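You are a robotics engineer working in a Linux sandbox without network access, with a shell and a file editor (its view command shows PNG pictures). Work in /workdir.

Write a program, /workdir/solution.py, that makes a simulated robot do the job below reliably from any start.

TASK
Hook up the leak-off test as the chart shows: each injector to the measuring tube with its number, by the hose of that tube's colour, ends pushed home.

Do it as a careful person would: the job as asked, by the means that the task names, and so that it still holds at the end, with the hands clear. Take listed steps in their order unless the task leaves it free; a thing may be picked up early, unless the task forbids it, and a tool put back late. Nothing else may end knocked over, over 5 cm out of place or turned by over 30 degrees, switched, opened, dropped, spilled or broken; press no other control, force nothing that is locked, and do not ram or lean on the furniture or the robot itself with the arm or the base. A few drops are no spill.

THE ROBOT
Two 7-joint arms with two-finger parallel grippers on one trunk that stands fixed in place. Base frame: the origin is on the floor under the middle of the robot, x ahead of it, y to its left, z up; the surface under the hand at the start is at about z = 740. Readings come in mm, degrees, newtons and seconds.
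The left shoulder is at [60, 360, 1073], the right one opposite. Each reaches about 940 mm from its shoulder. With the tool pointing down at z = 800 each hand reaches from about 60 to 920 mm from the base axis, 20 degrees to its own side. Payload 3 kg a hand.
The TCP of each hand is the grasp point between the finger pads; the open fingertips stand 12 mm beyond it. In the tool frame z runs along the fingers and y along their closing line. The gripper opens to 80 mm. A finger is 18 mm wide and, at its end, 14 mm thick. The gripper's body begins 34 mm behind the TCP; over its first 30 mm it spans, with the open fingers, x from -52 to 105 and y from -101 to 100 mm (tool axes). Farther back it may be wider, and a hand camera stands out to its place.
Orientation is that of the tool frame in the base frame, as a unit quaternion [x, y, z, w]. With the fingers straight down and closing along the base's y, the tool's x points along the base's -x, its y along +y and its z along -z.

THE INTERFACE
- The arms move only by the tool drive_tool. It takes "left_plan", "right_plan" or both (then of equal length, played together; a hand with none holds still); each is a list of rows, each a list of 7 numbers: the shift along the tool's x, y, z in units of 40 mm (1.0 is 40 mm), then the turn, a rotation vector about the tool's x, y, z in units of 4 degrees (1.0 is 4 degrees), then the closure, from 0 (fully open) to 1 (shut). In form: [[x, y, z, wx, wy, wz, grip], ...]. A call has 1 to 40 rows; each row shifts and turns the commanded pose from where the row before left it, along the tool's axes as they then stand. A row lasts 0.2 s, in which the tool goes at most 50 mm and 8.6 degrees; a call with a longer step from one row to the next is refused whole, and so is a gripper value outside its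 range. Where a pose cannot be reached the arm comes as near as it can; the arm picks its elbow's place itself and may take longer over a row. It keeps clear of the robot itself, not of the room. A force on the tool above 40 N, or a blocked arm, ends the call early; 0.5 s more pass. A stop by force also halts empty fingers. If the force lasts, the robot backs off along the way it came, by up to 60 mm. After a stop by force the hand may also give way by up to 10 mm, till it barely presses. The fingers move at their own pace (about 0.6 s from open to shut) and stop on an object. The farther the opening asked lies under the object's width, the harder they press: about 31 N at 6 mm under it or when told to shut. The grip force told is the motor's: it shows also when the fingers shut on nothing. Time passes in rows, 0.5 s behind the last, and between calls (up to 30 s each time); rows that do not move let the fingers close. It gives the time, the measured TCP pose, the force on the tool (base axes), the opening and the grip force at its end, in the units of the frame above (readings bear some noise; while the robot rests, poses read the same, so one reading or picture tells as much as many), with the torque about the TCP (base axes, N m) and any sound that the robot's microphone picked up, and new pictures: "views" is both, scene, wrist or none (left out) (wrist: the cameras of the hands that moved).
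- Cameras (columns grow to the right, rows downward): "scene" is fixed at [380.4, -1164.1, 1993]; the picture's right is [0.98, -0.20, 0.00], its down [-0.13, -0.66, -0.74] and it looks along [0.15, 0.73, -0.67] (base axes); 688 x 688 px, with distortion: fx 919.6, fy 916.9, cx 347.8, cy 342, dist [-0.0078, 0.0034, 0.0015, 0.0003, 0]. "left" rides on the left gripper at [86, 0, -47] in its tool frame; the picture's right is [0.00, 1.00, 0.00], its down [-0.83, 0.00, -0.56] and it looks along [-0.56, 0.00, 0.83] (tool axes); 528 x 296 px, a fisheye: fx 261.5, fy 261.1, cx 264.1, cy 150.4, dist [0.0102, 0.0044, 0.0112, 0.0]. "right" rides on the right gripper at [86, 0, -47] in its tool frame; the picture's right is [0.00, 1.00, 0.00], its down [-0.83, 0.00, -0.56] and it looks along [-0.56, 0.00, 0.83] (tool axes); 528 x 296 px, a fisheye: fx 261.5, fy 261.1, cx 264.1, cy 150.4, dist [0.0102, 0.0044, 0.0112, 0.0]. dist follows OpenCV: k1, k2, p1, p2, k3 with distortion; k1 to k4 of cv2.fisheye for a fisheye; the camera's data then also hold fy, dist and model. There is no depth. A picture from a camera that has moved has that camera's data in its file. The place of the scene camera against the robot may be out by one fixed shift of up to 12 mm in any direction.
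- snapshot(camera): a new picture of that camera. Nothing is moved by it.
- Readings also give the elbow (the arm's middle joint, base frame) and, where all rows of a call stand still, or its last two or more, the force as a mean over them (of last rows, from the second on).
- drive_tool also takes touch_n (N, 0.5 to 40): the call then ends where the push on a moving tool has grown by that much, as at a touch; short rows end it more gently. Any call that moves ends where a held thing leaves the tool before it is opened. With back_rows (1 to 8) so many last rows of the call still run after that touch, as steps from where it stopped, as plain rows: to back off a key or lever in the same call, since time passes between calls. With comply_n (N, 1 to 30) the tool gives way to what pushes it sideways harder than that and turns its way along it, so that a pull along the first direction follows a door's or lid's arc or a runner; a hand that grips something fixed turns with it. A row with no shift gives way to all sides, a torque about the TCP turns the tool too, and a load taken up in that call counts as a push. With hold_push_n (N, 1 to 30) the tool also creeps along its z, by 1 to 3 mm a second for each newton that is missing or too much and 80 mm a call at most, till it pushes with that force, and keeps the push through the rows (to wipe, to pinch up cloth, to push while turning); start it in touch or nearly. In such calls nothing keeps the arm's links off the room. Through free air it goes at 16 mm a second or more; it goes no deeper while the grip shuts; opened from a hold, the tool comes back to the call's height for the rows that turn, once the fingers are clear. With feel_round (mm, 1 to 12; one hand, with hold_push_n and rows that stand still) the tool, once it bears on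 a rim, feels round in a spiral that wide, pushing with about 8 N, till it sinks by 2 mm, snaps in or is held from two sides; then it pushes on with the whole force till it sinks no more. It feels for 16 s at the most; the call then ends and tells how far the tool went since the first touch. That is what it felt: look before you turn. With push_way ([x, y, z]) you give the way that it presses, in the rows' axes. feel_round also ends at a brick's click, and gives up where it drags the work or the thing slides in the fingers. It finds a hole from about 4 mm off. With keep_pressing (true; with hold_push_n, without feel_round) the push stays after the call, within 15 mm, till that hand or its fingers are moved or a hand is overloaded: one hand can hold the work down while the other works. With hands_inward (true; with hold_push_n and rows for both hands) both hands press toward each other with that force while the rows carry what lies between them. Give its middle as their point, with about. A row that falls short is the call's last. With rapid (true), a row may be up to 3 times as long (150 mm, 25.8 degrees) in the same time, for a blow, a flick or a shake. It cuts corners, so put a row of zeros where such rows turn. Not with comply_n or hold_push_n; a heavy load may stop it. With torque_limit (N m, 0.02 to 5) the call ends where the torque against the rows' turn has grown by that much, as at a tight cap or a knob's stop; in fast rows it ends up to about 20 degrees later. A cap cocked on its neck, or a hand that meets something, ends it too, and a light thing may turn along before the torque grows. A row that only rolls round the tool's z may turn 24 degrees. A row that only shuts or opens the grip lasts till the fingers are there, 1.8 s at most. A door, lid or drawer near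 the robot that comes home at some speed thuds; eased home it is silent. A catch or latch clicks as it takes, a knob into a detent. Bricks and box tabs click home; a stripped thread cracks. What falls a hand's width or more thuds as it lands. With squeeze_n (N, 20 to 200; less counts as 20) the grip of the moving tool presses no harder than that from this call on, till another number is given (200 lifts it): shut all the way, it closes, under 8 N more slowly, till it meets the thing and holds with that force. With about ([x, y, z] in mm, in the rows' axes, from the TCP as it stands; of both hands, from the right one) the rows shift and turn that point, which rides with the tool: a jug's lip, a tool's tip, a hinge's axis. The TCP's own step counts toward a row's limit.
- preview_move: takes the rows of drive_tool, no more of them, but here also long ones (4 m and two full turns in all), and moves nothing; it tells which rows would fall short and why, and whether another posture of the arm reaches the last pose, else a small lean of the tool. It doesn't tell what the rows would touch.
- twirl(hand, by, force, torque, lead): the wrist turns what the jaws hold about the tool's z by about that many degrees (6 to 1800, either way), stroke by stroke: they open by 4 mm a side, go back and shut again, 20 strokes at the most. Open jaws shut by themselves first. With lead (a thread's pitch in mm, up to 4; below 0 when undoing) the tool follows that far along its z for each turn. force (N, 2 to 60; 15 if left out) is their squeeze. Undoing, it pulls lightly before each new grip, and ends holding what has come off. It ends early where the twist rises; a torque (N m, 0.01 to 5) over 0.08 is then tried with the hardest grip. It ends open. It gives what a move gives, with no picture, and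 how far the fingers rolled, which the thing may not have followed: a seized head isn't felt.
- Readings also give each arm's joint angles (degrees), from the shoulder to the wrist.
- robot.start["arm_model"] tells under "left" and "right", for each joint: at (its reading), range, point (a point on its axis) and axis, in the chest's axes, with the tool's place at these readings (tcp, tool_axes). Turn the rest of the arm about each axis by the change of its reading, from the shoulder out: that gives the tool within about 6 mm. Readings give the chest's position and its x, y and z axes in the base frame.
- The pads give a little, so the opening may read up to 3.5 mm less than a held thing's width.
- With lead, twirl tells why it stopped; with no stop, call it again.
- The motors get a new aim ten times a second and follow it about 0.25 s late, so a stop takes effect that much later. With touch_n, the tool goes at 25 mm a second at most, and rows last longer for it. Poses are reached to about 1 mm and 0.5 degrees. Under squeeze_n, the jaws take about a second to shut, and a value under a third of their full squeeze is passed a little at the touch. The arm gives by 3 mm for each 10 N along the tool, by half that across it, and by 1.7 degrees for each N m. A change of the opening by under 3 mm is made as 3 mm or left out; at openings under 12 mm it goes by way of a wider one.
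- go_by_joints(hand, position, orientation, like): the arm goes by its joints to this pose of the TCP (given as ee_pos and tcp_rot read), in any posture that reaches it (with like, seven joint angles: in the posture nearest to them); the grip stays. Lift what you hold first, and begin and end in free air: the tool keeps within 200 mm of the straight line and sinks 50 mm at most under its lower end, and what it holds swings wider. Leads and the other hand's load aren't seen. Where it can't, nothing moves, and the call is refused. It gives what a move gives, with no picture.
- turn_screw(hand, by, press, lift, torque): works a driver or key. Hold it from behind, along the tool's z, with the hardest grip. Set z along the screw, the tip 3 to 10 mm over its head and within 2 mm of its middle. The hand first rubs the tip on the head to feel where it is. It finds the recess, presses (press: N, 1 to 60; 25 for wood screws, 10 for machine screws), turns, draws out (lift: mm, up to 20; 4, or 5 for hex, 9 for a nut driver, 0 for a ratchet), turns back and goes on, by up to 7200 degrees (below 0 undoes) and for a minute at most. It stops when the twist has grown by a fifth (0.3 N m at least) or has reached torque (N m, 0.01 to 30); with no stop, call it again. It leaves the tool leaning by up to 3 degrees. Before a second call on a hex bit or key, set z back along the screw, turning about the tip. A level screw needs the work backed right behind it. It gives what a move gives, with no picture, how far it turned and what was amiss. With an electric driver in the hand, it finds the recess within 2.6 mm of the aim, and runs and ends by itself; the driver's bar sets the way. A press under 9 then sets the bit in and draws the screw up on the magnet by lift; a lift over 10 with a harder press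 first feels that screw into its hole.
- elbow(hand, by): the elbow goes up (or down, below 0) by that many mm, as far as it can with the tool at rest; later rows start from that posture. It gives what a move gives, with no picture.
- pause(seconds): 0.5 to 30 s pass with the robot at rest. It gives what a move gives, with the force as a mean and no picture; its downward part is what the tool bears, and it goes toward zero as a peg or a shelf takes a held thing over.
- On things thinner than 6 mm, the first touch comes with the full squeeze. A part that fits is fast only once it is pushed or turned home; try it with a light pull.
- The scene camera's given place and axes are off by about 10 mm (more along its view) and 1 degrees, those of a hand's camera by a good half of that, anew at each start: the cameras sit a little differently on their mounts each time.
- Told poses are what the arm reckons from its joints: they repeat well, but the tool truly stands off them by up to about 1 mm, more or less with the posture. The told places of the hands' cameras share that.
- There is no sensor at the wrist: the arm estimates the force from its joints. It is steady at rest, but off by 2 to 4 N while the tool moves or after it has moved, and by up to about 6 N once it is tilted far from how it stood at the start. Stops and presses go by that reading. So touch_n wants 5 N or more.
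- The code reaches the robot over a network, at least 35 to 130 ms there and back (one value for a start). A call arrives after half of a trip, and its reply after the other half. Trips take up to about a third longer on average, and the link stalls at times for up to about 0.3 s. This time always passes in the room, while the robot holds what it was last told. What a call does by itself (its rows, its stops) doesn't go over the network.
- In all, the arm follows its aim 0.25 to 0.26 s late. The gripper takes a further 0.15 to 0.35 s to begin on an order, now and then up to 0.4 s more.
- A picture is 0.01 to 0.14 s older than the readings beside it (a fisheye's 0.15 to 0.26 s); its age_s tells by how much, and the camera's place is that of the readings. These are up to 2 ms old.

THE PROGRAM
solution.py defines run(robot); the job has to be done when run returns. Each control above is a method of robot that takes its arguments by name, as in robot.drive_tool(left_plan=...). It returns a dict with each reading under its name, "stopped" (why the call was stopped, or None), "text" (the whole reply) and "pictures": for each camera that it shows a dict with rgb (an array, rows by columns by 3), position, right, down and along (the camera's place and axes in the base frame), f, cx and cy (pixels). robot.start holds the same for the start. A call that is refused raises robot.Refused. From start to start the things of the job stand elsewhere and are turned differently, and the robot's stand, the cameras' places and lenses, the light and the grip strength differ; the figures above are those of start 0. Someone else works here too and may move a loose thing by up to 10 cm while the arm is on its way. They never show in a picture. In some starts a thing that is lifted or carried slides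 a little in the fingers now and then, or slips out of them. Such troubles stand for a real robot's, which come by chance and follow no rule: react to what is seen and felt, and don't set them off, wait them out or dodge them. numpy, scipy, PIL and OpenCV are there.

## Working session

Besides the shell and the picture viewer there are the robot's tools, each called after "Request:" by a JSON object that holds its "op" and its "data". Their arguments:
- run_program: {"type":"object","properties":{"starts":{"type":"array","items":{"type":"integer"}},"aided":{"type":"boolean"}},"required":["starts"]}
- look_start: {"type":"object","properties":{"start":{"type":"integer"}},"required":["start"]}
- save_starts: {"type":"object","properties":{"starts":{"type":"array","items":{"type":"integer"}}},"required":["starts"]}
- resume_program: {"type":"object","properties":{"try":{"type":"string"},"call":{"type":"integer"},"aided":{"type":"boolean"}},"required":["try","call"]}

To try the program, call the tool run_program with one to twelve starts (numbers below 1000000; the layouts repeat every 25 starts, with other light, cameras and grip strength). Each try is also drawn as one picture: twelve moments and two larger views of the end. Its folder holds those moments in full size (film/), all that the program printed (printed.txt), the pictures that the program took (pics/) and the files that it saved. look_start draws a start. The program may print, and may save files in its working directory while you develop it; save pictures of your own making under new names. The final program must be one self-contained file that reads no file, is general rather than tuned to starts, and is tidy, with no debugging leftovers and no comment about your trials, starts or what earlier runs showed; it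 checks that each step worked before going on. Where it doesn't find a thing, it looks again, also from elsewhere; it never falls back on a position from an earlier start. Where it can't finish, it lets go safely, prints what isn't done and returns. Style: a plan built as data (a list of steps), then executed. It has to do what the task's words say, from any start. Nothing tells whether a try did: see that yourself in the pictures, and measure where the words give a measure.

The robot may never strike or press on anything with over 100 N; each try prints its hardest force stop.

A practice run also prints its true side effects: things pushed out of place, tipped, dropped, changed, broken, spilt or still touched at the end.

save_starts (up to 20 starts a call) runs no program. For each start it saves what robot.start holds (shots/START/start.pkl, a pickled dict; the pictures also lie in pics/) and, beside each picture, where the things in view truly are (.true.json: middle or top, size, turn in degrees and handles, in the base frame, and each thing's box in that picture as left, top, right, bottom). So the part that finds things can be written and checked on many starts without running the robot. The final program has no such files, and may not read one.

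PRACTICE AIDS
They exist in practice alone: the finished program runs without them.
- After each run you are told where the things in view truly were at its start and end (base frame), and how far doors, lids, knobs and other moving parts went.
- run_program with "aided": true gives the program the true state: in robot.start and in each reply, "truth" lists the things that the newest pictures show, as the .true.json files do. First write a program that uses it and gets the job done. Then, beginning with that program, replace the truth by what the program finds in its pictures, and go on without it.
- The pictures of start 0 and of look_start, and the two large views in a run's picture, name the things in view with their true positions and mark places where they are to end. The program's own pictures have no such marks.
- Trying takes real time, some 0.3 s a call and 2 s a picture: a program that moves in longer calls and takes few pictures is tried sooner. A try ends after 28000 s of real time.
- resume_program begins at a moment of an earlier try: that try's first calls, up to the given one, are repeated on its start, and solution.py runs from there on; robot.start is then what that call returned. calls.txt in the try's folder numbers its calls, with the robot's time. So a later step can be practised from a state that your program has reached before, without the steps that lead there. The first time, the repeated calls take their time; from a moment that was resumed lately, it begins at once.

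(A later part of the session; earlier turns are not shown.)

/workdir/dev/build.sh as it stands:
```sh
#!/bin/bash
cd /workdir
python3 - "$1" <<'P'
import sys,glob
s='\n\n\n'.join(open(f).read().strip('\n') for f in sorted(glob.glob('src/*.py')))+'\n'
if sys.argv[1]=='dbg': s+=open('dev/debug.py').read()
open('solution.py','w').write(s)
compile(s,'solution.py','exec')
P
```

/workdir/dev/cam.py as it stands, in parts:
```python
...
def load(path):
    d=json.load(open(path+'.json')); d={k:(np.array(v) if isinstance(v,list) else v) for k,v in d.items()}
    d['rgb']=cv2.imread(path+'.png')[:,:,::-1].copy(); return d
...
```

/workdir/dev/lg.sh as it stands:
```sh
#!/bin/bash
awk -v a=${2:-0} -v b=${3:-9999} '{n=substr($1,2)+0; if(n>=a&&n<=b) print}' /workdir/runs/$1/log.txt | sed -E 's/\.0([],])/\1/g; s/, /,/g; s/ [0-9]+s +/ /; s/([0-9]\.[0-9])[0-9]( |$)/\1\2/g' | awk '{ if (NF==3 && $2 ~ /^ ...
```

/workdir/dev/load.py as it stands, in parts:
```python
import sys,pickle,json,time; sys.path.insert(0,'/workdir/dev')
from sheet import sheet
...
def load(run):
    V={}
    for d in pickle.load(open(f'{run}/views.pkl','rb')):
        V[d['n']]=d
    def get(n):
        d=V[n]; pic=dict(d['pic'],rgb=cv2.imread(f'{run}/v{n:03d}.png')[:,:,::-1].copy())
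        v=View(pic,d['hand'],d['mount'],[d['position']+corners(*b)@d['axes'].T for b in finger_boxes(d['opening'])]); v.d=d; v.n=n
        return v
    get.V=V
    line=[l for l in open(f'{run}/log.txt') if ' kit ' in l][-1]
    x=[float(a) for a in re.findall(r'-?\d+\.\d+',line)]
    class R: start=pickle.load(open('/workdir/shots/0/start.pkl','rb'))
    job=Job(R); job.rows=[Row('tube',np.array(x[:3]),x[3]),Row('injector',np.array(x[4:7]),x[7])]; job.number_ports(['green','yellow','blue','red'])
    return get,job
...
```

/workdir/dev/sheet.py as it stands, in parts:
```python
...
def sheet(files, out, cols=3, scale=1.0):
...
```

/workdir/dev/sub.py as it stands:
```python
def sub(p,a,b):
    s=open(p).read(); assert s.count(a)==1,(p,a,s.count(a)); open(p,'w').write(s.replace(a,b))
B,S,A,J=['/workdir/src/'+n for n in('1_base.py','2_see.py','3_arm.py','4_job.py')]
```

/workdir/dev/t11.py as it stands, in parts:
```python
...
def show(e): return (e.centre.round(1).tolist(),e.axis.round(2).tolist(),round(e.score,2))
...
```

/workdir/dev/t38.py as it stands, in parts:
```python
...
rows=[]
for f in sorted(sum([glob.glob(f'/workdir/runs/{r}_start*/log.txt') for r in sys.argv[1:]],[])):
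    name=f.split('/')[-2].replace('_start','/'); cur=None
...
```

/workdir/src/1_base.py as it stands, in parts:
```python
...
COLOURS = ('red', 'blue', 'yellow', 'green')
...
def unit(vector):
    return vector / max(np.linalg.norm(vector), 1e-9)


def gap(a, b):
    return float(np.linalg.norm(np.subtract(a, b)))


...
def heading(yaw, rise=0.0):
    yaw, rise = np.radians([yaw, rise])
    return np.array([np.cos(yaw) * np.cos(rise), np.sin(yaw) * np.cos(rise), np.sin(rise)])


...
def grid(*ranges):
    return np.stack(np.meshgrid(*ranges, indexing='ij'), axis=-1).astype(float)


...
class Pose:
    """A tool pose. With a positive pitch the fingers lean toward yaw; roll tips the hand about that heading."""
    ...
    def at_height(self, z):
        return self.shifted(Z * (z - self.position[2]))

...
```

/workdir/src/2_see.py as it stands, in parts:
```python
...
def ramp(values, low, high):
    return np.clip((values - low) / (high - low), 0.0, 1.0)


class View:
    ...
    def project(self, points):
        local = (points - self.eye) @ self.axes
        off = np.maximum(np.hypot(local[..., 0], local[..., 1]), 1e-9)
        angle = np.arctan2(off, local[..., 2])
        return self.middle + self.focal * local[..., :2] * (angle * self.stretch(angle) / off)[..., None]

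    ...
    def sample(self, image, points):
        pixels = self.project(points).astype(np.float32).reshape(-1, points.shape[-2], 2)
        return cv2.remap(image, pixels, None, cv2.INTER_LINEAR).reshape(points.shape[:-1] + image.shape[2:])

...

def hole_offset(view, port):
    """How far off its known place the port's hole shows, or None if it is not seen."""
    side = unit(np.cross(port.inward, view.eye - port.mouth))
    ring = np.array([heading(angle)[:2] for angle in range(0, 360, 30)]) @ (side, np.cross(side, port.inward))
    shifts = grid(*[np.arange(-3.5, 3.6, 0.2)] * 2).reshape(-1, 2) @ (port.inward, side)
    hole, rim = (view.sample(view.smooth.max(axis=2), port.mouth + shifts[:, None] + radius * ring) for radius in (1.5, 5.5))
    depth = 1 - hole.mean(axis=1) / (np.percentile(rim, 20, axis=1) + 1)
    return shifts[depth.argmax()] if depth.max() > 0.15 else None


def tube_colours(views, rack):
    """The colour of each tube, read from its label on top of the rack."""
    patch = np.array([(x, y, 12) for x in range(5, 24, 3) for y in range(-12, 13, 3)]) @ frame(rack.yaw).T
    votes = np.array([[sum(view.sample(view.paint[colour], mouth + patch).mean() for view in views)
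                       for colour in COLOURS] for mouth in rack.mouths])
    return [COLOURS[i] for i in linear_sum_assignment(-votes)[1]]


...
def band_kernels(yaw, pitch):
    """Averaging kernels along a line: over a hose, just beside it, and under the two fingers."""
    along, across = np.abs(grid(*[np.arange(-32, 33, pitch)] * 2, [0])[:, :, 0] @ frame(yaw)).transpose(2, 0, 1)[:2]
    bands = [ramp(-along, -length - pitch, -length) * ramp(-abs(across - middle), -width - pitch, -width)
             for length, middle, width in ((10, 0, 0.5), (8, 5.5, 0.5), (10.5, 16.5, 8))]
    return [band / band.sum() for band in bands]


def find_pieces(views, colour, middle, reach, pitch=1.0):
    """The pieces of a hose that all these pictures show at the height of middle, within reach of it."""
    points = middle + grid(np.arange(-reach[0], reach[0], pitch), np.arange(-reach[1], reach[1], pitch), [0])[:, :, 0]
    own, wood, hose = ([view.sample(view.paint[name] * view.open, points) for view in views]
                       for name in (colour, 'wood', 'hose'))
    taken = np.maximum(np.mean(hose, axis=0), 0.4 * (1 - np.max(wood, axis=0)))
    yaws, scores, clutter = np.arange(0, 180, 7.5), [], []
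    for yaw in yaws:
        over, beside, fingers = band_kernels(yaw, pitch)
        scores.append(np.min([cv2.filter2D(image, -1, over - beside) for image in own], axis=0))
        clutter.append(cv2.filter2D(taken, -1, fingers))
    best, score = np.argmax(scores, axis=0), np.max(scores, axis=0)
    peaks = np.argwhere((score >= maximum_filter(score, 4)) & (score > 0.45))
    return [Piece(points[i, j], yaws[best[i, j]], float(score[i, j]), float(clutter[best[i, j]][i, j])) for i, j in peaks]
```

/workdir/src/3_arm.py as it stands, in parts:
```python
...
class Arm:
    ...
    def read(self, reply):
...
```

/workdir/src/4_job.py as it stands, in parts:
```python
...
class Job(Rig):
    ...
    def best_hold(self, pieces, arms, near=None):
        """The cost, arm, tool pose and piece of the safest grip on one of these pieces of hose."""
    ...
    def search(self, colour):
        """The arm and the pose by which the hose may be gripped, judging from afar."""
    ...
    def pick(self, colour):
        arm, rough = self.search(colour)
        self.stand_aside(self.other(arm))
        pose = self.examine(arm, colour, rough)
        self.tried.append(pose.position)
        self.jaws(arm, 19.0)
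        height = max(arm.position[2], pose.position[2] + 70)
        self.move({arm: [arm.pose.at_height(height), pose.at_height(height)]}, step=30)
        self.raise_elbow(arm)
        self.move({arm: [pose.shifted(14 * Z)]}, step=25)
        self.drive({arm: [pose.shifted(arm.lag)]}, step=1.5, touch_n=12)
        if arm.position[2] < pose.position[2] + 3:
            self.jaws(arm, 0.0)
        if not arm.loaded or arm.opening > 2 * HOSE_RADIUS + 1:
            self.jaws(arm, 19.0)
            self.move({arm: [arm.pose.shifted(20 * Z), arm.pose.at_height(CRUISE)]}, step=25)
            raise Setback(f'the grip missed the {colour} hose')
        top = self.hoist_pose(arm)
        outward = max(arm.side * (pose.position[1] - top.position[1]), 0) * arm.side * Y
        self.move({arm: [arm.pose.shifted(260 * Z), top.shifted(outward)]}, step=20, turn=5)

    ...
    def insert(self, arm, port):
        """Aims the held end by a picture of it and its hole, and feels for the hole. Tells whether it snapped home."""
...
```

```bash
cd /workdir; ls; ls runs/027_start53 | grep -v '^v[0-9]'; ls runs/027_start53 | wc -l; grep -c "leeway" src/4_job.py; cp -r src src_027; for a in "56 52 70" "61 52 70" "61 470 495" "53 635 660"; do set -- $a; echo == $a; dev/lg.sh 027_start$1 $2 $3 230 | grep -v moved; done
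```

```text
dev
pics
runs
shots
solution.py
src
src_019
src_021
src_025
src_026
src_old
src_v3
start0
v
calls.txt
film.png
log.txt
printed.txt
solution.py
views.pkl
232
2
== 56 52 70
#52 -> best_hold [-60.4 R P([629,-566,753] 98 0 0) Pc(z742 s0.9 c0.00)]
#59 -> best_hold [-61.2 R P([631,-581,753] 90 0 0) Pc(z742 s1.0 c0.00)]
#64 shut R P([632,-581,752] 90 0 0) z 753.6 F [2.7,-0.5,-2.4] o 3.8
#65 !! R ['right hand out of reach,approached as far as the arm can: row 32 (row 32: the arm is stretched; short by 15.0 mm and 1.0 degrees)']
#65 drive R P([615,-581,1410] 80 28 0) err [2.7,1.6,-53.9] F [1.2,-1.9,-2] o 3.6 [-42,35,30,28,9,124,-93]
#66 !! R ['right hand out of reach,approached as far as the arm can: row 1 (row 1: the arm is stretched; short by 18.0 mm and 1.0 degrees)']
#66 drive R P([615,-581,1410] 80 28 0) err [2.5,1.8,-53.5] F [1.2,-1.6,-2.8] o 3.6 [-42,35,31,28,8,124,-93]
#68 XX pick a hand did not get where it was sent
#70 elbow r [25] [-48,23,25,48,20,117,-96]
== 61 52 70
#52 -> best_hold [-62.3 R P([556,-615,753] 82 0 0) Pc(z742 s0.9 c0.00)]
#59 -> best_hold [-65.3 R P([555,-616,753] 82 0 0) Pc(z742 s1.0 c0.00)]
#64 shut R P([555,-616,751] 82 0 0) z 753.6 F [1.1,0.7,1.2] o 3.5
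#65 !! R ['right hand out of reach,approached as far as the arm can: row 32 (row 32: the arm is stretched; short by 8.0 mm and 0.0 degrees)']
#65 drive R P([615,-616,1410] 80 28 0) err [-9.5,1.2,-62.2] F [0.8,0.2,-0.1] o 3.5 [-43,37,28,25,8,126,-96]
#66 !! R ['right hand out of reach,approached as far as the arm can: row 1 (row 1: the arm is stretched; short by 15.0 mm and 1.0 degrees)']
#66 drive R P([615,-616,1410] 80 28 0) err [-9.7,1.1,-60.8] F [0.9,0.6,0] o 3.5 [-44,37,28,25,8,125,-96]
#68 XX pick a hand did not get where it was sent
#70 elbow r [31] [-50,32,31,35,14,122,-95]
== 61 470 495
#471 pick yellow
#476 -> best_hold [-55.7 R P([683,-510,753] 68 0 0) Pc(z742 s0.9 c0.00)]
#483 -> best_hold [-59.9 R P([681,-513,753] 68 0 0) Pc(z742 s1.0 c-0.00)]
#488 shut R P([680,-512,753] 68 0 0) z 753.0 F [1,-0.6,0.5] o 3.6
#489 !! R ['right hand out of reach,approached as far as the arm can: row 35 (row 35: the arm is stretched; short by 12.0 mm and 1.0 degrees)']
#489 drive R P([615,-513,1410] 80 28 0) err [1.6,-0.3,-11.3] F [-0.1,2,0.4] o 3.6 [-34,32,18,25,22,126,-85]
#490 !! R ['right hand out of reach,approached as far as the arm can: row 1 (row 1: the arm is stretched; short by 11.0 mm and 1.0 degrees)']
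#490 drive R P([615,-513,1410] 80 28 0) err [1.7,0.1,-10.8] F [0.1,1.6,-0.9] o 3.6 [-34,32,18,24,22,126,-85]
#492 XX pick a hand did not get where it was sent
== 53 635 660
#637 pick green
#642 -> best_hold [-53.0 R P([648,-548,753] 90 0 0) Pc(z742 s0.8 c0.00)]
#649 -> best_hold [-58.7 R P([646,-572,753] 82 0 0) Pc(z742 s0.9 c-0.00)]
#654 shut R P([647,-572,754] 82 0 0) z 752.2 F [-0.4,-0.4,1.5] o 3.4
#655 !! R ['right hand out of reach,approached as far as the arm can: row 32 (row 32: the arm is stretched; short by 8.0 mm and 1.0 degrees)']
#655 drive R P([615,-572,1410] 80 28 0) err [2.9,-3.2,-49.7] F [-0.8,-0.4,0.9] o 3.4 [-35,33,10,28,22,125,-94]
#656 !! R ['right hand out of reach,approached as far as the arm can: row 1 (row 1: the arm is stretched; short by 15.0 mm and 1.0 degrees)']
#656 drive R P([615,-572,1410] 80 28 0) err [2.8,-2.9,-48.5] F [-0.1,-1.8,-0.2] o 3.4 [-35,34,11,26,22,125,-94]
#658 XX pick a hand did not get where it was sent
```

```bash
cd /workdir && for s in 53 69; do dev/lg.sh 027_start$s 535 595 200 | grep -v moved | head -14; echo; done; cat dev/sheet.py | head -20; python3 - <<'E'
import sys; sys.path.insert(0,'dev')
import cv2,numpy as np,glob
ims=[]
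for s in (53,69):
    fs=[f for f in sorted(glob.glob(f'runs/027_start{s}/v*.png')) if 545<int(f[-7:-4])<590]; print([f[-7:-4] for f in fs])
E
```

```text
#536 shut R P([663,-399,754] 75 0 0) z 752.7 F [-0.7,0.7,3.3] o 3.8
#537 FAULT drop R [663.5,-398.8,1013.6]
#539 XX pick the hose slipped out of the fingers
#539 pick green
#543 -> best_hold [-50.7 R P([647,-370,753] 68 0 0) Pc(z742 s0.9 c0.00)]
#550 -> best_hold [-47.6 R P([646,-370,754] 75 0 0) Pc(z750 s0.9 c0.00)]
#555 shut R P([645,-370,756] 75 0 0) z 754.9 F [0.9,-1.1,3.1] o 4.1
#566 ends [v562 v564 v566] []
#568 ends [v564 v566 v568] []
#570 ends [v566 v568 v570] []
#572 ends [v568 v570 v572] []
#574 ends [v570 v572 v574] []
#574 XX take no dangling end of the green hose is seen
#575 elbow l [29] [-14,45,12,56,34,100,-114]

#536 shut R P([580,-195,754] 75 0 0) z 753.1 F [0.2,-0.1,0.7] o 3.4
#537 FAULT drop R [580.7,-195.7,1013.5]
#539 XX pick the hose slipped out of the fingers
#539 pick green
#543 -> best_hold [-45.1 R P([614,-197,753] 75 0 0) Pc(z742 s0.9 c0.00)]
#550 -> best_hold [-40.9 R P([611,-199,753] 75 0 0) Pc(z746 s0.9 c0.00)]
#555 shut R P([609,-199,754] 75 0 0) z 752.7 F [-0.2,-0.3,2.3] o 4.0
#566 ends [v562 v564 v566] []
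#568 ends [v564 v566 v568] []
#570 ends [v566 v568 v570] []
#572 ends [v568 v570 v572] []
#574 ends [v570 v572 v574] []
#574 XX take no dangling end of the green hose is seen
#585 ends [v581 v583 v585] []

import sys, cv2, numpy as np, glob, os
def sheet(files, out, cols=3, scale=1.0):
    ims=[]
    for f in files:
        im=cv2.imread(f) if isinstance(f,str) else f
        im=cv2.resize(im,None,fx=scale,fy=scale,interpolation=cv2.INTER_CUBIC if scale>1 else cv2.INTER_AREA)
        if isinstance(f,str): cv2.putText(im,os.path.basename(f)[:-4],(3,14),0,0.5,(255,0,255),1)
        ims.append(im)
    h=max(i.shape[0] for i in ims); w=max(i.shape[1] for i in ims)
    ims=[cv2.copyMakeBorder(i,0,h-i.shape[0],0,w-i.shape[1],cv2.BORDER_CONSTANT) for i in ims]
    while len(ims)%cols: ims.append(np.zeros_like(ims[0]))
    cv2.imwrite(out,np.vstack([np.hstack(ims[i:i+cols]) for i in range(0,len(ims),cols)]))
if __name__=='__main__':
    sheet(sys.argv[4:],sys.argv[1],int(sys.argv[2]),float(sys.argv[3]))
['546', '548', '550', '560', '562', '564', '566', '568', '570', '572', '574', '579', '581', '583', '585', '587', '589']
['546', '548', '550', '560', '562', '564', '566', '568', '570', '572', '574', '579', '581', '583', '585', '587', '589']
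```

```bash
cd /workdir && python3 dev/sheet.py v/a.png 2 0.8 runs/027_start53/v550.png runs/027_start53/v572.png runs/027_start69/v550.png runs/027_start69/v572.png; python3 - <<'E'
import pickle,numpy as np
for s in (53,69):
    for d in pickle.load(open(f'/workdir/runs/027_start{s}/views.pkl','rb')):
        if d['n'] in(550,572,640):
            print(s,d['n'],[(t['name'],t['centre']) for t in d['truth'] if 'green' in t['name']])
E
```

```text
53 550 [('green hose', [625.0, -443.0, 744.0]), ('green hose end', [659.0, -297.0, 748.0]), ('green hose end', [679.0, -308.0, 747.0])]
53 572 [('green hose', [607.0, -119.0, 1346.0]), ('green hose end', [633.0, 3.0, 1406.0]), ('green hose end', [627.0, -3.0, 1421.0])]
69 550 [('green hose', [595.0, -253.0, 744.0]), ('green hose end', [616.0, -106.0, 747.0]), ('green hose end', [658.0, -122.0, 748.0])]
69 572 [('green hose', [610.0, -105.0, 1360.0]), ('green hose end', [636.0, 17.0, 1396.0]), ('green hose end', [621.0, 20.0, 1392.0])]
69 640 [('green hose', [630.0, -405.0, 745.0]), ('green hose end', [658.0, -259.0, 747.0]), ('green hose end', [642.0, -257.0, 747.0])]
```

View /workdir/v/a.png

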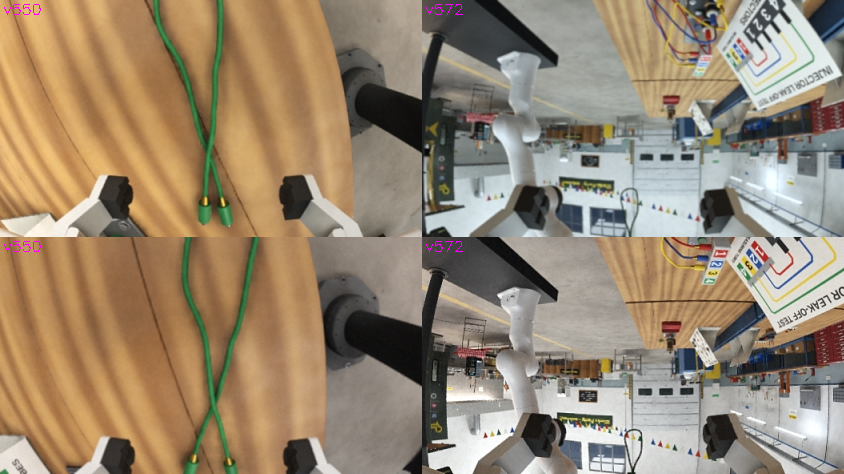

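```bash
cd /workdir && cat > dev/t40.py <<'E'
import sys; sys.path.insert(0,'/workdir/dev')
from load import *
out={}
for d in sorted(sum([glob.glob(f'/workdir/runs/{r}') for r in sys.argv[2:]],[])):
    get,job=load(d); L=open(d+'/log.txt').read().split('\n'); prev=None
    for i,l in enumerate(L):
        w=l.split()
        if len(w)>3 and w[2]=='pick': col=w[3]
        if 'best_hold' in l and 'inf' not in l:
            m=re.search(r'\[(\S+) (.) P\((\[.*?\]) (\S+) (\S+)',l); n=int(w[0][1:])
            if prev and all(k in get.V for k in(n,n-2,n-4)) and n-1 not in get.V and n-3 not in get.V:
                for p in job.ports.values(): p.done=p.number<=COLOURS.index(col)
                rough=Pose(np.array(eval(prev[3]),float),float(prev[4])); arm=job.left if m[2]=='L' else job.right
                views=[get(k) for k in(n-4,n-2,n)]
                pcs=[p for h in(0,4,8) for p in find_pieces(views,col,rough.at_height(742.5+h).position,(90,90))]
                c,_,pose,pc=job.best_hold(pcs,[arm],rough.position)
                out[d.split('/')[-1],n,col]=(round(c),pose.position.round().astype(int).tolist(),round(pc.clutter,2))
            prev=m
pickle.dump(out,open(sys.argv[1],'wb'))
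E
time python3 dev/t40.py /tmp/a.pkl '027_start5[36]' '027_start69' '025_start1*' '025_start[248]' '026_start4[028]'
python3 - <<'E'
exec(open('/workdir/dev/sub.py').read())
sub(S,'''over a hose, just beside it, and under the two fingers."""''','''over a hose, just beside it, under the fingers, and where a crossing hose would show."""''')
sub(S,"(10.5, 16.5, 8))]","(10.5, 16.5, 8), (30, 7, 1))]")
sub(S,"over, beside, fingers = band_kernels","over, beside, fingers, crossing = band_kernels")
sub(S,"clutter.append(cv2.filter2D(taken, -1, fingers))","clutter.append(cv2.filter2D(taken, -1, fingers + 0.4 * crossing))")
sub(J,"outward = max(arm.side * (pose.position[1] - top.position[1]), 0) * arm.side * Y","outward = np.clip(arm.side * (pose.position[1] - top.position[1]), 0, 360) * arm.side * Y")
E
python3 dev/t40.py /tmp/b.pkl '027_start5[36]' '027_start69' '025_start1*' '025_start[248]' '026_start4[028]'
python3 - <<'E'
import pickle,numpy as np
a,b=[pickle.load(open(f'/tmp/{x}.pkl','rb')) for x in 'ab']
print(len(a),np.percentile([b[k][0]-a[k][0] for k in a],[0,50,90,100]))
for k in a:
    if np.linalg.norm(np.subtract(a[k][1],b[k][1]))>20 or b[k][0]>0: print(k,a[k],b[k])
E
```

```text
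59 [ 0.  2. 18. 24.]
('025_start1', 392, 'green') (-22, [739, -383, 753], 0.0) (1, [739, -383, 753], 0.06)
('025_start2', 274, 'yellow') (-55, [593, 341, 753], 0.0) (-40, [537, 320, 753], 0.0)
('025_start2', 384, 'green') (88, [675, -213, 754], 0.0) (112, [675, -213, 754], 0.06)
('026_start42', 277, 'yellow') (-53, [486, 245, 753], 0.0) (-45, [498, 219, 753], 0.0)
('026_start48', 156, 'blue') (-53, [597, 272, 753], 0.0) (-46, [588, 292, 753], 0.01)
('027_start53', 176, 'blue') (5, [714, 184, 755], 0.0) (27, [706, 184, 755], 0.05)
('027_start53', 550, 'green') (-49, [646, -369, 753], 0.0) (-42, [635, -459, 753], 0.0)
('027_start56', 428, 'yellow') (-43, [624, -361, 754], 0.0) (-39, [608, -374, 753], 0.0)
('027_start69', 346, 'yellow') (-55, [572, 340, 753], -0.0) (-52, [573, 318, 753], 0.0)
('027_start69', 550, 'green') (-40, [611, -197, 753], 0.0) (-33, [575, -261, 753], 0.01)
real	1m13.982s
user	1m11.360s
sys	0m0.374s
```

```bash
cd /workdir && for s in 50 53 56 61 69; do dev/lg.sh 027_start$s 0 9999 400 | grep -E -B1 "thud" | grep -v "^--" | tr '\n' ' ' | cut -c1-400; echo; done; dev/lg.sh 027_start61 700 792 260 | grep -v -E "moved|ends"; python3 dev/t38.py 027 | grep -E "FAIL|rock [1-9]|\|.*\|" | cut -c1-220
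```

```text
#48 FAULT drop R [596.1,-255.3,1409.8] #49 !! R ['heard: thud,thud'] #686 FAULT drop R [665.6,-192.8,979.3] #687 !! R ['heard: thud'] 

#46 FAULT drop R [614.5,-318.1,1411.3] #47 !! R ['heard: thud'] #271 elbow l [35] [20,34,10,94,109,11,-123] #272 !! L ['heard: thud'] #452 hand_over R #454 !! R ['heard: thud'] #724 FAULT drop R [715.9,-290.9,979.3] #725 !! R ['heard: thud'] 

#46 FAULT drop R [615.1,-420.5,1410.1] #47 !! R ['heard: thud,thud'] #634 FAULT drop R [713.8,-292.8,979.8] #635 !! R ['heard: thud'] 

#46 FAULT drop R [614.2,-361.6,1411.3] #47 !! R ['heard: thud,thud'] #317 elbow l [63] [-16,49,53,106,22,-15,-62] #318 !! L ['heard: thud,thud'] #713 FAULT drop R [715.9,-293.1,980.2] #714 !! R ['heard: thud'] 

#48 FAULT drop R [615.4,-70.6,1409.1] #49 !! R ['heard: thud,thud'] #270 !! R ['heard: pop'] #271 !! L ['heard: thud'] #719 FAULT drop R [715.7,-92.7,979.3] #720 !! R ['heard: thud'] 

#711 gauge R was [0.1,0,-0.7] 0deg now [0.1,0,-0.7] y 1.0 true [0.5,0.3,-0.9] tilt 2 grip 44.0 12.7
#711 took R P([626,-2,962] 90 57 -2) [-4,27,31,112,68,41,-123]
#711 plug tube 4
#712 elbow r [31] [16,24,8,111,77,48,-125]
#713 FAULT drop R [715.9,-293.1,980.2]
#714 !! R ['heard: thud']
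#715 XX plug the hose slipped out of the fingers
#746 gauge R was [0.7,0,-0.2] 0deg now [0.7,0,-0.2] y 0.7 true [1.3,-0.4,-0.5] tilt 3 grip 43.4 12.7
#746 took R P([625,1,960] 90 58 -2) [-3,27,30,112,70,41,-124]
#746 plug tube 4
#747 elbow r [30] [16,25,8,111,79,48,-126]
#750 gauge R was [0.7,0,-0.2] 0deg now [0.5,0,-0.2] y 0.5 true [0.2,0.2,0.3] tilt 88 grip 44.1 12.7
#750 aim End(g [3.5,0,9.1] [85,0,53] s0.98) [-0.1,-0.4,-0] True
(7.6,13.6)(4.8,10.6)(4.1,14.9)(3.6,17.7)(-0.0,16.0)#760 seated 1.0
#762 plug injector 4
#763 elbow l [26] [5,21,26,108,14,28,-44]
#766 gauge L was [0,0,-0.4] 0deg now [0,0,-0.4] y 0.0 true [-0,-0.4,-0.4] tilt 2 grip 44.0 12.7
#766 aim End(g [3.2,0,8.7] [85,0,53] s1.00) [-2.3,-2.3,3.5] True
(6.4,3.2)(6.4,7.6)(6.4,11.1)(6.4,14.9)(6.4,18.6)(6.4,22.6)(6.3,5.9)(6.3,9.6)(6.3,15.2)(6.3,18.8)(6.3,22.7)(6.3,26.7)#782 rock 3 6.4 25.5
#783 rock -3 6.3 25.9
#784 rock -6 6.4 25.7
#785 rock 0 6.1 24.6
#786 rock 6 6.2 25.9
#787 rock 11 6.2 21.9
#788 rock 5 6.2 24.5
#789 rock -1 6.3 26.6
#791 XX plug the end did not snap into injector 4
#791 unplug t4
027/50#318t2 [ 1.9  0.2 -0.5] 95.0 ok rock 2 8.6,13 6.2,12 5.7,15 4.6,18 4.3,24
027/50#549t3 [ 0.5 -0.5  0.2] 85.0 ok rock 1 7.2,10 4.7,11 4.2,13 3.6,17 2.8,24..2.8,27
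027/50#736i4 [ 0.7  0.2 -1.3] 9.0 ok rock 2 9.5,10 9.5,14 9.5,18 | 9.5,10 9.5,14 9.5,18 | 8.5,8 6.0,7 5.7,10 5.2,14 4.9,16..3.9,26
027/56#314t2 [ 2.3  0.9 -0.2] 96.0 ok rock 3 6.7,9 5.7,12 4.8,18 4.3,20 4.2,29
027/56#497t3 [1.1 0.9 0.5] 90.0 ok rock 3 6.6,9 4.7,11 3.6,16 3.1,18 2.6,22..0.9,24
027/61#766i4 [-0.  -0.4  0. ] 2.0 FAIL rock 8 6.5,3 6.5,8 6.5,11 6.5,15 6.5,19..6.5,23 | 6.4,6 6.4,10 6.4,15 6.4,19 6.4,23..6.4,27
```

```bash
cd /workdir && cat > dev/t41.py <<'E'
import sys; sys.path.insert(0,'/workdir/dev')
from load import *
R=[];ims=[]
for d in sorted(sum([glob.glob(f'/workdir/runs/{r}_start*') for r in sys.argv[1:]],[])):
    get,job=load(d)
    for l in open(d+'/log.txt'):
        w=l.split()
        if len(w)>3 and w[2]=='plug': port=job.ports[w[3],int(w[4])]
        if len(w)>3 and w[2]=='gauge': y=float(re.search(r' y (\S+)',l)[1])
        if len(w)>3 and w[2]=='aim':
            view=get(int(w[0][1:]))
            side = unit(np.cross(port.inward, view.eye - port.mouth))
            ring = np.array([heading(angle)[:2] for angle in range(0, 360, 30)]) @ (side, np.cross(side, port.inward))
            shifts = grid(*[np.arange(-3.5, 3.6, 0.2)] * 2).reshape(-1, 2) @ (port.inward, side)
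            hole, rim = (view.sample(view.smooth.max(axis=2), port.mouth + shifts[:, None] + radius * ring) for radius in (1.5, 5.5))
            depth = 1 - hole.mean(axis=1) / (np.percentile(rim, 20, axis=1) + 1)
            s=shifts[depth.argmax()]; r=(port.kind[0],s@port.inward,s@view.d['axes'][:,1],s@view.d['axes'][:,1]-y,depth.max()); R.append(r)
            if abs(r[1])>1.6 or abs(r[3])>2 or r[4]<0.25:
                print(len(ims),d.split('/')[-1],w[0],port.kind,np.round(r[1:],2))
                u,v=view.project(port.mouth).round().astype(int); ims.append(cv2.resize(view.rgb[v-20:v+20,u-24:u+24,::-1],None,fx=4,fy=4,interpolation=cv2.INTER_CUBIC))
for k in 'ti': print(k,np.percentile([r[1:] for r in R if r[0]==k],[2,10,50,90,98],axis=0).T.round(2).tolist())
sheet(ims[:18],'/workdir/v/a.png',6)
E
python3 dev/t41.py 021 025 026 027
```

```text
0 021_start3 #193 injector [-0.7  -1.1  -2.1   0.62]
1 021_start9 #113 tube [2.3  1.91 0.66 0.69]
2 021_start9 #134 injector [-1.9  -0.9  -1.4   0.41]
3 021_start9 #261 tube [1.9  1.7  0.45 0.66]
4 021_start9 #276 injector [-2.1  -0.7  -0.95  0.47]
5 021_start9 #374 tube [1.7  2.3  1.05 0.65]
6 021_start9 #389 injector [-1.7  -0.7  -1.2   0.42]
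7 021_start9 #512 injector [-2.3  -0.3  -1.05  0.4 ]
8 025_start5 #108 tube [-2.3   1.7   0.7   0.66]
9 025_start5 #223 tube [-2.7   1.3   0.3   0.67]
10 025_start5 #336 tube [-2.7   1.3   0.3   0.59]
11 025_start5 #450 tube [-2.7   1.71  0.46  0.57]
12 026_start40 #130 injector [-3.5   2.3   1.8   0.52]
13 026_start46 #129 injector [-1.9   0.09  0.84  0.51]
14 026_start46 #241 injector [-1.9  -0.51  0.24  0.52]
15 026_start48 #126 injector [-2.3   0.1  -1.15  0.59]
16 026_start48 #244 injector [-1.9 -0.5 -2.   0.6]
17 026_start48 #442 injector [-2.1  -1.5  -2.75  0.66]
18 026_start48 #504 tube [0.5  3.49 2.24 0.56]
19 026_start48 #523 injector [-1.9  -0.3  -1.3   0.58]
20 026_start48 #642 injector [-2.3  -0.3  -1.8   0.55]
21 027_start50 #260 tube [-1.7   1.1   0.6   0.69]
22 027_start50 #721 tube [-1.7   0.5   0.25  0.62]
23 027_start56 #140 tube [-1.7  -1.3  -1.3   0.57]
24 027_start56 #258 tube [-1.7 -1.7 -1.2  0.5]
25 027_start56 #314 tube [-1.7  -1.29 -0.54  0.53]
26 027_start56 #497 tube [-1.9  -1.1  -0.35  0.57]
27 027_start61 #766 injector [-3.3  -3.51 -3.51  0.54]
28 027_start61 #853 injector [-3.5  -3.08 -2.83  0.62]
29 027_start69 #133 tube [-1.7   2.5   1.    0.47]
30 027_start69 #302 tube [-1.7   2.51  0.76  0.48]
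31 027_start69 #481 tube [-1.7   2.3   0.8   0.38]
t [[-2.43, -1.5, -0.3, 0.7, 1.56], [-1.16, 0.1, 1.3, 2.5, 3.49], [-0.78, -0.33, 0.46, 1.25, 1.7], [0.42, 0.47, 0.58, 0.67, 0.69]]
i [[-2.8, -1.8, -0.7, -0.1, 0.4], [-1.3, -0.7, -0.1, 0.5, 0.9], [-2.43, -1.13, -0.27, 0.88, 1.4], [0.4, 0.44, 0.55, 0.65, 0.69]]
```

View /workdir/v/a.png

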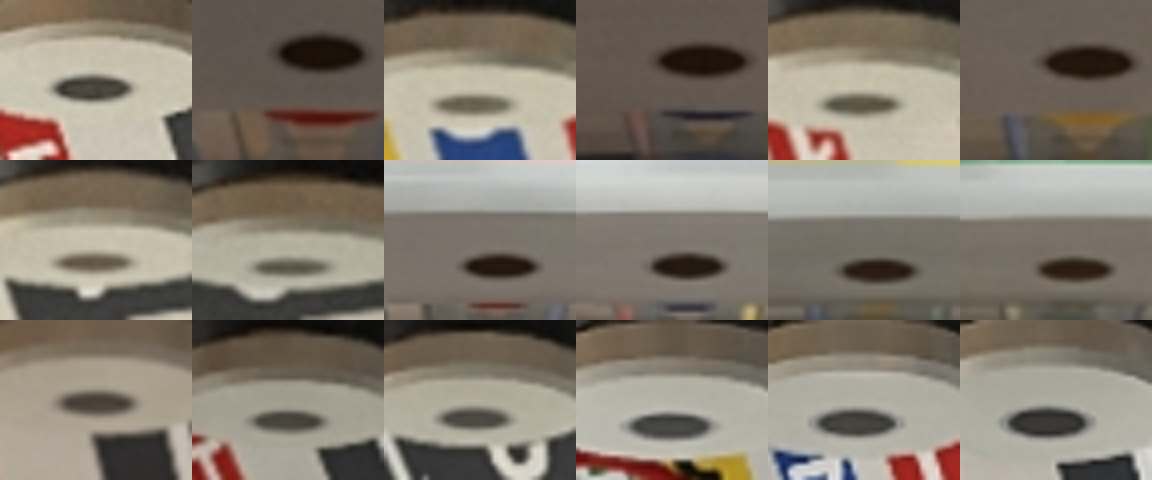

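```bash
cd /workdir && python3 - <<'E'
exec(open('/workdir/dev/sub.py').read())
s=open(S).read(); a=s.index("    shifts = grid(*[np.arange(-3.5, 3.6, 0.2)]"); b=s.index("def tube_colours")
s=s[:a]+'''    shifts = grid(*[np.linspace(-4.4, 4.4, 45)] * 2) @ (port.inward, side)
    hole, rim = (view.sample(view.smooth.max(axis=2), port.mouth + shifts[:, :, None] + radius * ring)
                 for radius in (1.5, 5.5))
    depth = 1 - hole.mean(axis=2) / (np.percentile(rim, 20, axis=2) + 1)
    depth *= (depth >= maximum_filter(depth, 9)) * ramp(-np.linalg.norm(shifts, axis=2), -4.4, -3.0)
    return shifts.reshape(-1, 3)[depth.argmax()] if depth.max() > 0.15 else None


'''+s[b:]
open(S,'w').write(s)
E
cat > dev/t42.py <<'E'
import sys; sys.path.insert(0,'/workdir/dev')
from load import *
G=dict(globals()); s=open('/workdir/src_027/2_see.py').read(); exec(s[s.index('def hole_offset'):s.index('def tube_colours')],G); n=0; ims=[]
for d in sorted(sum([glob.glob(f'/workdir/runs/{r}_start*') for r in sys.argv[1:]],[])):
    get,job=load(d)
    for l in open(d+'/log.txt'):
        w=l.split()
        if len(w)>3 and w[2]=='plug': port=job.ports[w[3],int(w[4])]
        if len(w)>3 and w[2]=='aim':
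            view=get(int(w[0][1:])); a,b=G['hole_offset'](view,port),hole_offset(view,port); n+=1
            if b is None or gap(a,b)>0.5:
                print(d.split('/')[-1],w[0],port.kind,a.round(1),b if b is None else b.round(1))
                u,v=view.project(port.mouth).round().astype(int); ims.append(cv2.resize(view.rgb[v-20:v+20,u-24:u+24,::-1],None,fx=4,fy=4,interpolation=cv2.INTER_CUBIC))
print(n); sheet(ims[:12],'/workdir/v/a.png',6)
E
python3 dev/t42.py 021 025 026 027
```

```text
021_start22 #539 tube [-1.3 -1.3 -0. ] [-1.4 -0.8 -0. ]
025_start10 #117 tube [-0.3 -0.3  0. ] [-0.2  0.2 -0. ]
025_start10 #501 tube [-0.3 -0.3  0. ] [-0.2  0.2 -0. ]
025_start5 #123 injector [-0.1 -0.1  0.3] [0.3 0.3 0.2]
025_start7 #254 injector [-0.2 -0.2  0.1] [-0.6 -0.6  0.2]
026_start37 #374 injector [ 0.1  0.1 -0.5] [-0.4 -0.4 -0.4]
026_start39 #244 injector [-0.2 -0.2  0.3] [0.3 0.3 0.4]
026_start40 #130 injector [1.6 1.6 3.5] [0.  0.  0.2]
026_start43 #381 injector [0.1 0.1 0.5] [0.4 0.4 0.4]
026_start46 #340 tube [-0.7 -0.3 -0. ] [-0.8  0.6  0. ]
026_start46 #464 tube [-0.5 -0.5 -0. ] [-0.6  0.2  0. ]
026_start48 #111 tube [ 0.5 -3.5 -0.2] None
026_start48 #224 tube [ 0.3 -3.5 -0.3] [ 0.4 -4.  -0.3]
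026_start48 #345 tube [ 0.9 -3.5 -0.4] None
026_start48 #504 tube [ 0.5 -3.5 -0.3] [ 0.4 -4.  -0.3]
026_start48 #623 tube [ 0.7 -3.5 -0.3] None
027_start50 #336 injector [-0.3 -0.4  0.7] [0.  0.  0.8]
027_start50 #566 injector [-0.1 -0.1  1.1] [-0.4 -0.4  1. ]
027_start61 #582 tube [-0.1 -1.3  0. ] [-0.2 -0.6  0. ]
027_start61 #766 injector [-2.5 -2.5  3.3] [0.3 0.3 0.6]
027_start61 #853 injector [-2.2 -2.2  3.5] [-0.1 -0.1  0.8]
027_start69 #133 tube [-1.7 -2.5 -0.1] [-1.6 -3.2 -0.1]
027_start69 #149 injector [-0.2 -0.2  0.7] [-0.6 -0.6  0.6]
261
```

```bash
cd /workdir && python3 - <<'E'
exec(open('/workdir/dev/sub.py').read())
sub(S,"    shifts = grid(*[np.linspace(-4.4, 4.4, 45)] * 2) @ (port.inward, side)\n","    reach = 7.0 if port.kind == 'tube' else 4.4     # an injector has a dark label close to its hole\n    shifts = grid(*[np.arange(-reach, reach, 0.2)] * 2) @ (port.inward, side)\n")
sub(S,"-4.4, -3.0)","-reach, 1.4 - reach)")
E
python3 dev/t42.py 021 025 026 027 | awk '{print}' | grep -E "None|start48|start61|start69|start40"; sed -n '/^def make_plan/,$p' src/4_job.py; awk 'length>120{print FILENAME": "FNR": "length}' src/*.py
```

```text
026_start40 #130 injector [1.6 1.6 3.5] [0.  0.  0.2]
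026_start48 #111 tube [ 0.5 -3.5 -0.2] [ 0.4 -4.2 -0.3]
026_start48 #224 tube [ 0.3 -3.5 -0.3] [ 0.4 -4.  -0.3]
026_start48 #345 tube [ 0.9 -3.5 -0.4] [ 0.8 -4.  -0.4]
026_start48 #504 tube [ 0.5 -3.5 -0.3] [ 0.4 -4.  -0.3]
026_start48 #623 tube [ 0.7 -3.5 -0.3] [ 0.6 -4.  -0.3]
027_start61 #582 tube [-0.1 -1.3  0. ] [-0.2 -0.6  0. ]
027_start61 #766 injector [-2.5 -2.5  3.3] [0.3 0.3 0.6]
027_start61 #853 injector [-2.2 -2.2  3.5] [-0.1 -0.1  0.8]
027_start69 #133 tube [-1.7 -2.5 -0.1] [-1.6 -3.2 -0.1]
027_start69 #149 injector [-0.2 -0.2  0.7] [-0.6 -0.6  0.6]
def make_plan(job):
    plan = [Stage(lambda: bool(job.ports), [(job.survey,)], 2)]
    for number in (1, 2, 3, 4):
        steps = [(job.lift, number), (job.take_ends, number), (job.plug, 'tube', number),
                 (job.plug, 'injector', number), (job.inspect,)]
        plan.append(Stage(lambda number=number: job.hooked(number), steps, 14))
    return plan


def attempt(steps):
    try:
        for action, *arguments in steps:
            action(*arguments)
    except Setback as setback:
        print('Setback:', setback)


def run(robot):
    job = Job(robot)
    plan = make_plan(job)
    while stage := next((stage for stage in plan if stage.attempts and not stage.goal()), None):
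        stage.attempts -= 1
        attempt(stage.steps)
        if not (stage.attempts or stage.goal()):
            job.let_go()
            if not job.ports:
                break
    job.let_go()
    for port in job.ports.values():
        if not port.done:
            print('Not done:', port)
    if not job.ports:
        print('Not done: the kit was not found, no hose is hooked up')
src/2_see.py: 252: 124
src/2_see.py: 255: 123
src/2_see.py: 291: 127
src/2_see.py: 311: 122
src/3_arm.py: 155: 122
src/3_arm.py: 186: 127
src/4_job.py: 102: 121
src/4_job.py: 233: 123
src/4_job.py: 234: 123
src/4_job.py: 309: 134
src/4_job.py: 338: 133
src/4_job.py: 377: 133
```

```bash
cd /workdir && cat > dev/t43.py <<'E'
import sys; sys.path.insert(0,'/workdir/dev')
from load import *
ims={}
for d in sorted(sum([glob.glob(f'/workdir/runs/{r}_start*') for r in ('021','025','026')],[])):
    get,job=load(d); n=int(d.split('start')[-1])%25
    c=job.middle+(110,0,10)
    # a survey view that looks most squarely at the space behind the kit
    cand=[k for k in get.V if k<36]
    def q(k):
        p=get.V[k]['pic']; return unit(c-p['position'])@p['along']
    v=get(max(cand,key=q)); im=cv2.resize(v.rgb[::-1,::-1,::-1],None,fx=0.6,fy=0.6,interpolation=cv2.INTER_AREA)[:130].copy()
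    cv2.putText(im,str(n),(2,14),0,0.5,(255,0,255),2); ims[n]=im
    if n==0: cv2.imwrite('/workdir/v/b.png',np.vstack([get(k).rgb[::-1,::-1,::-1] for k in cand[-5:-3]]))
sheet([ims[k] for k in sorted(ims)],'/workdir/v/a.png',4)
E
python3 dev/t43.py
```

```text
(no output)
```

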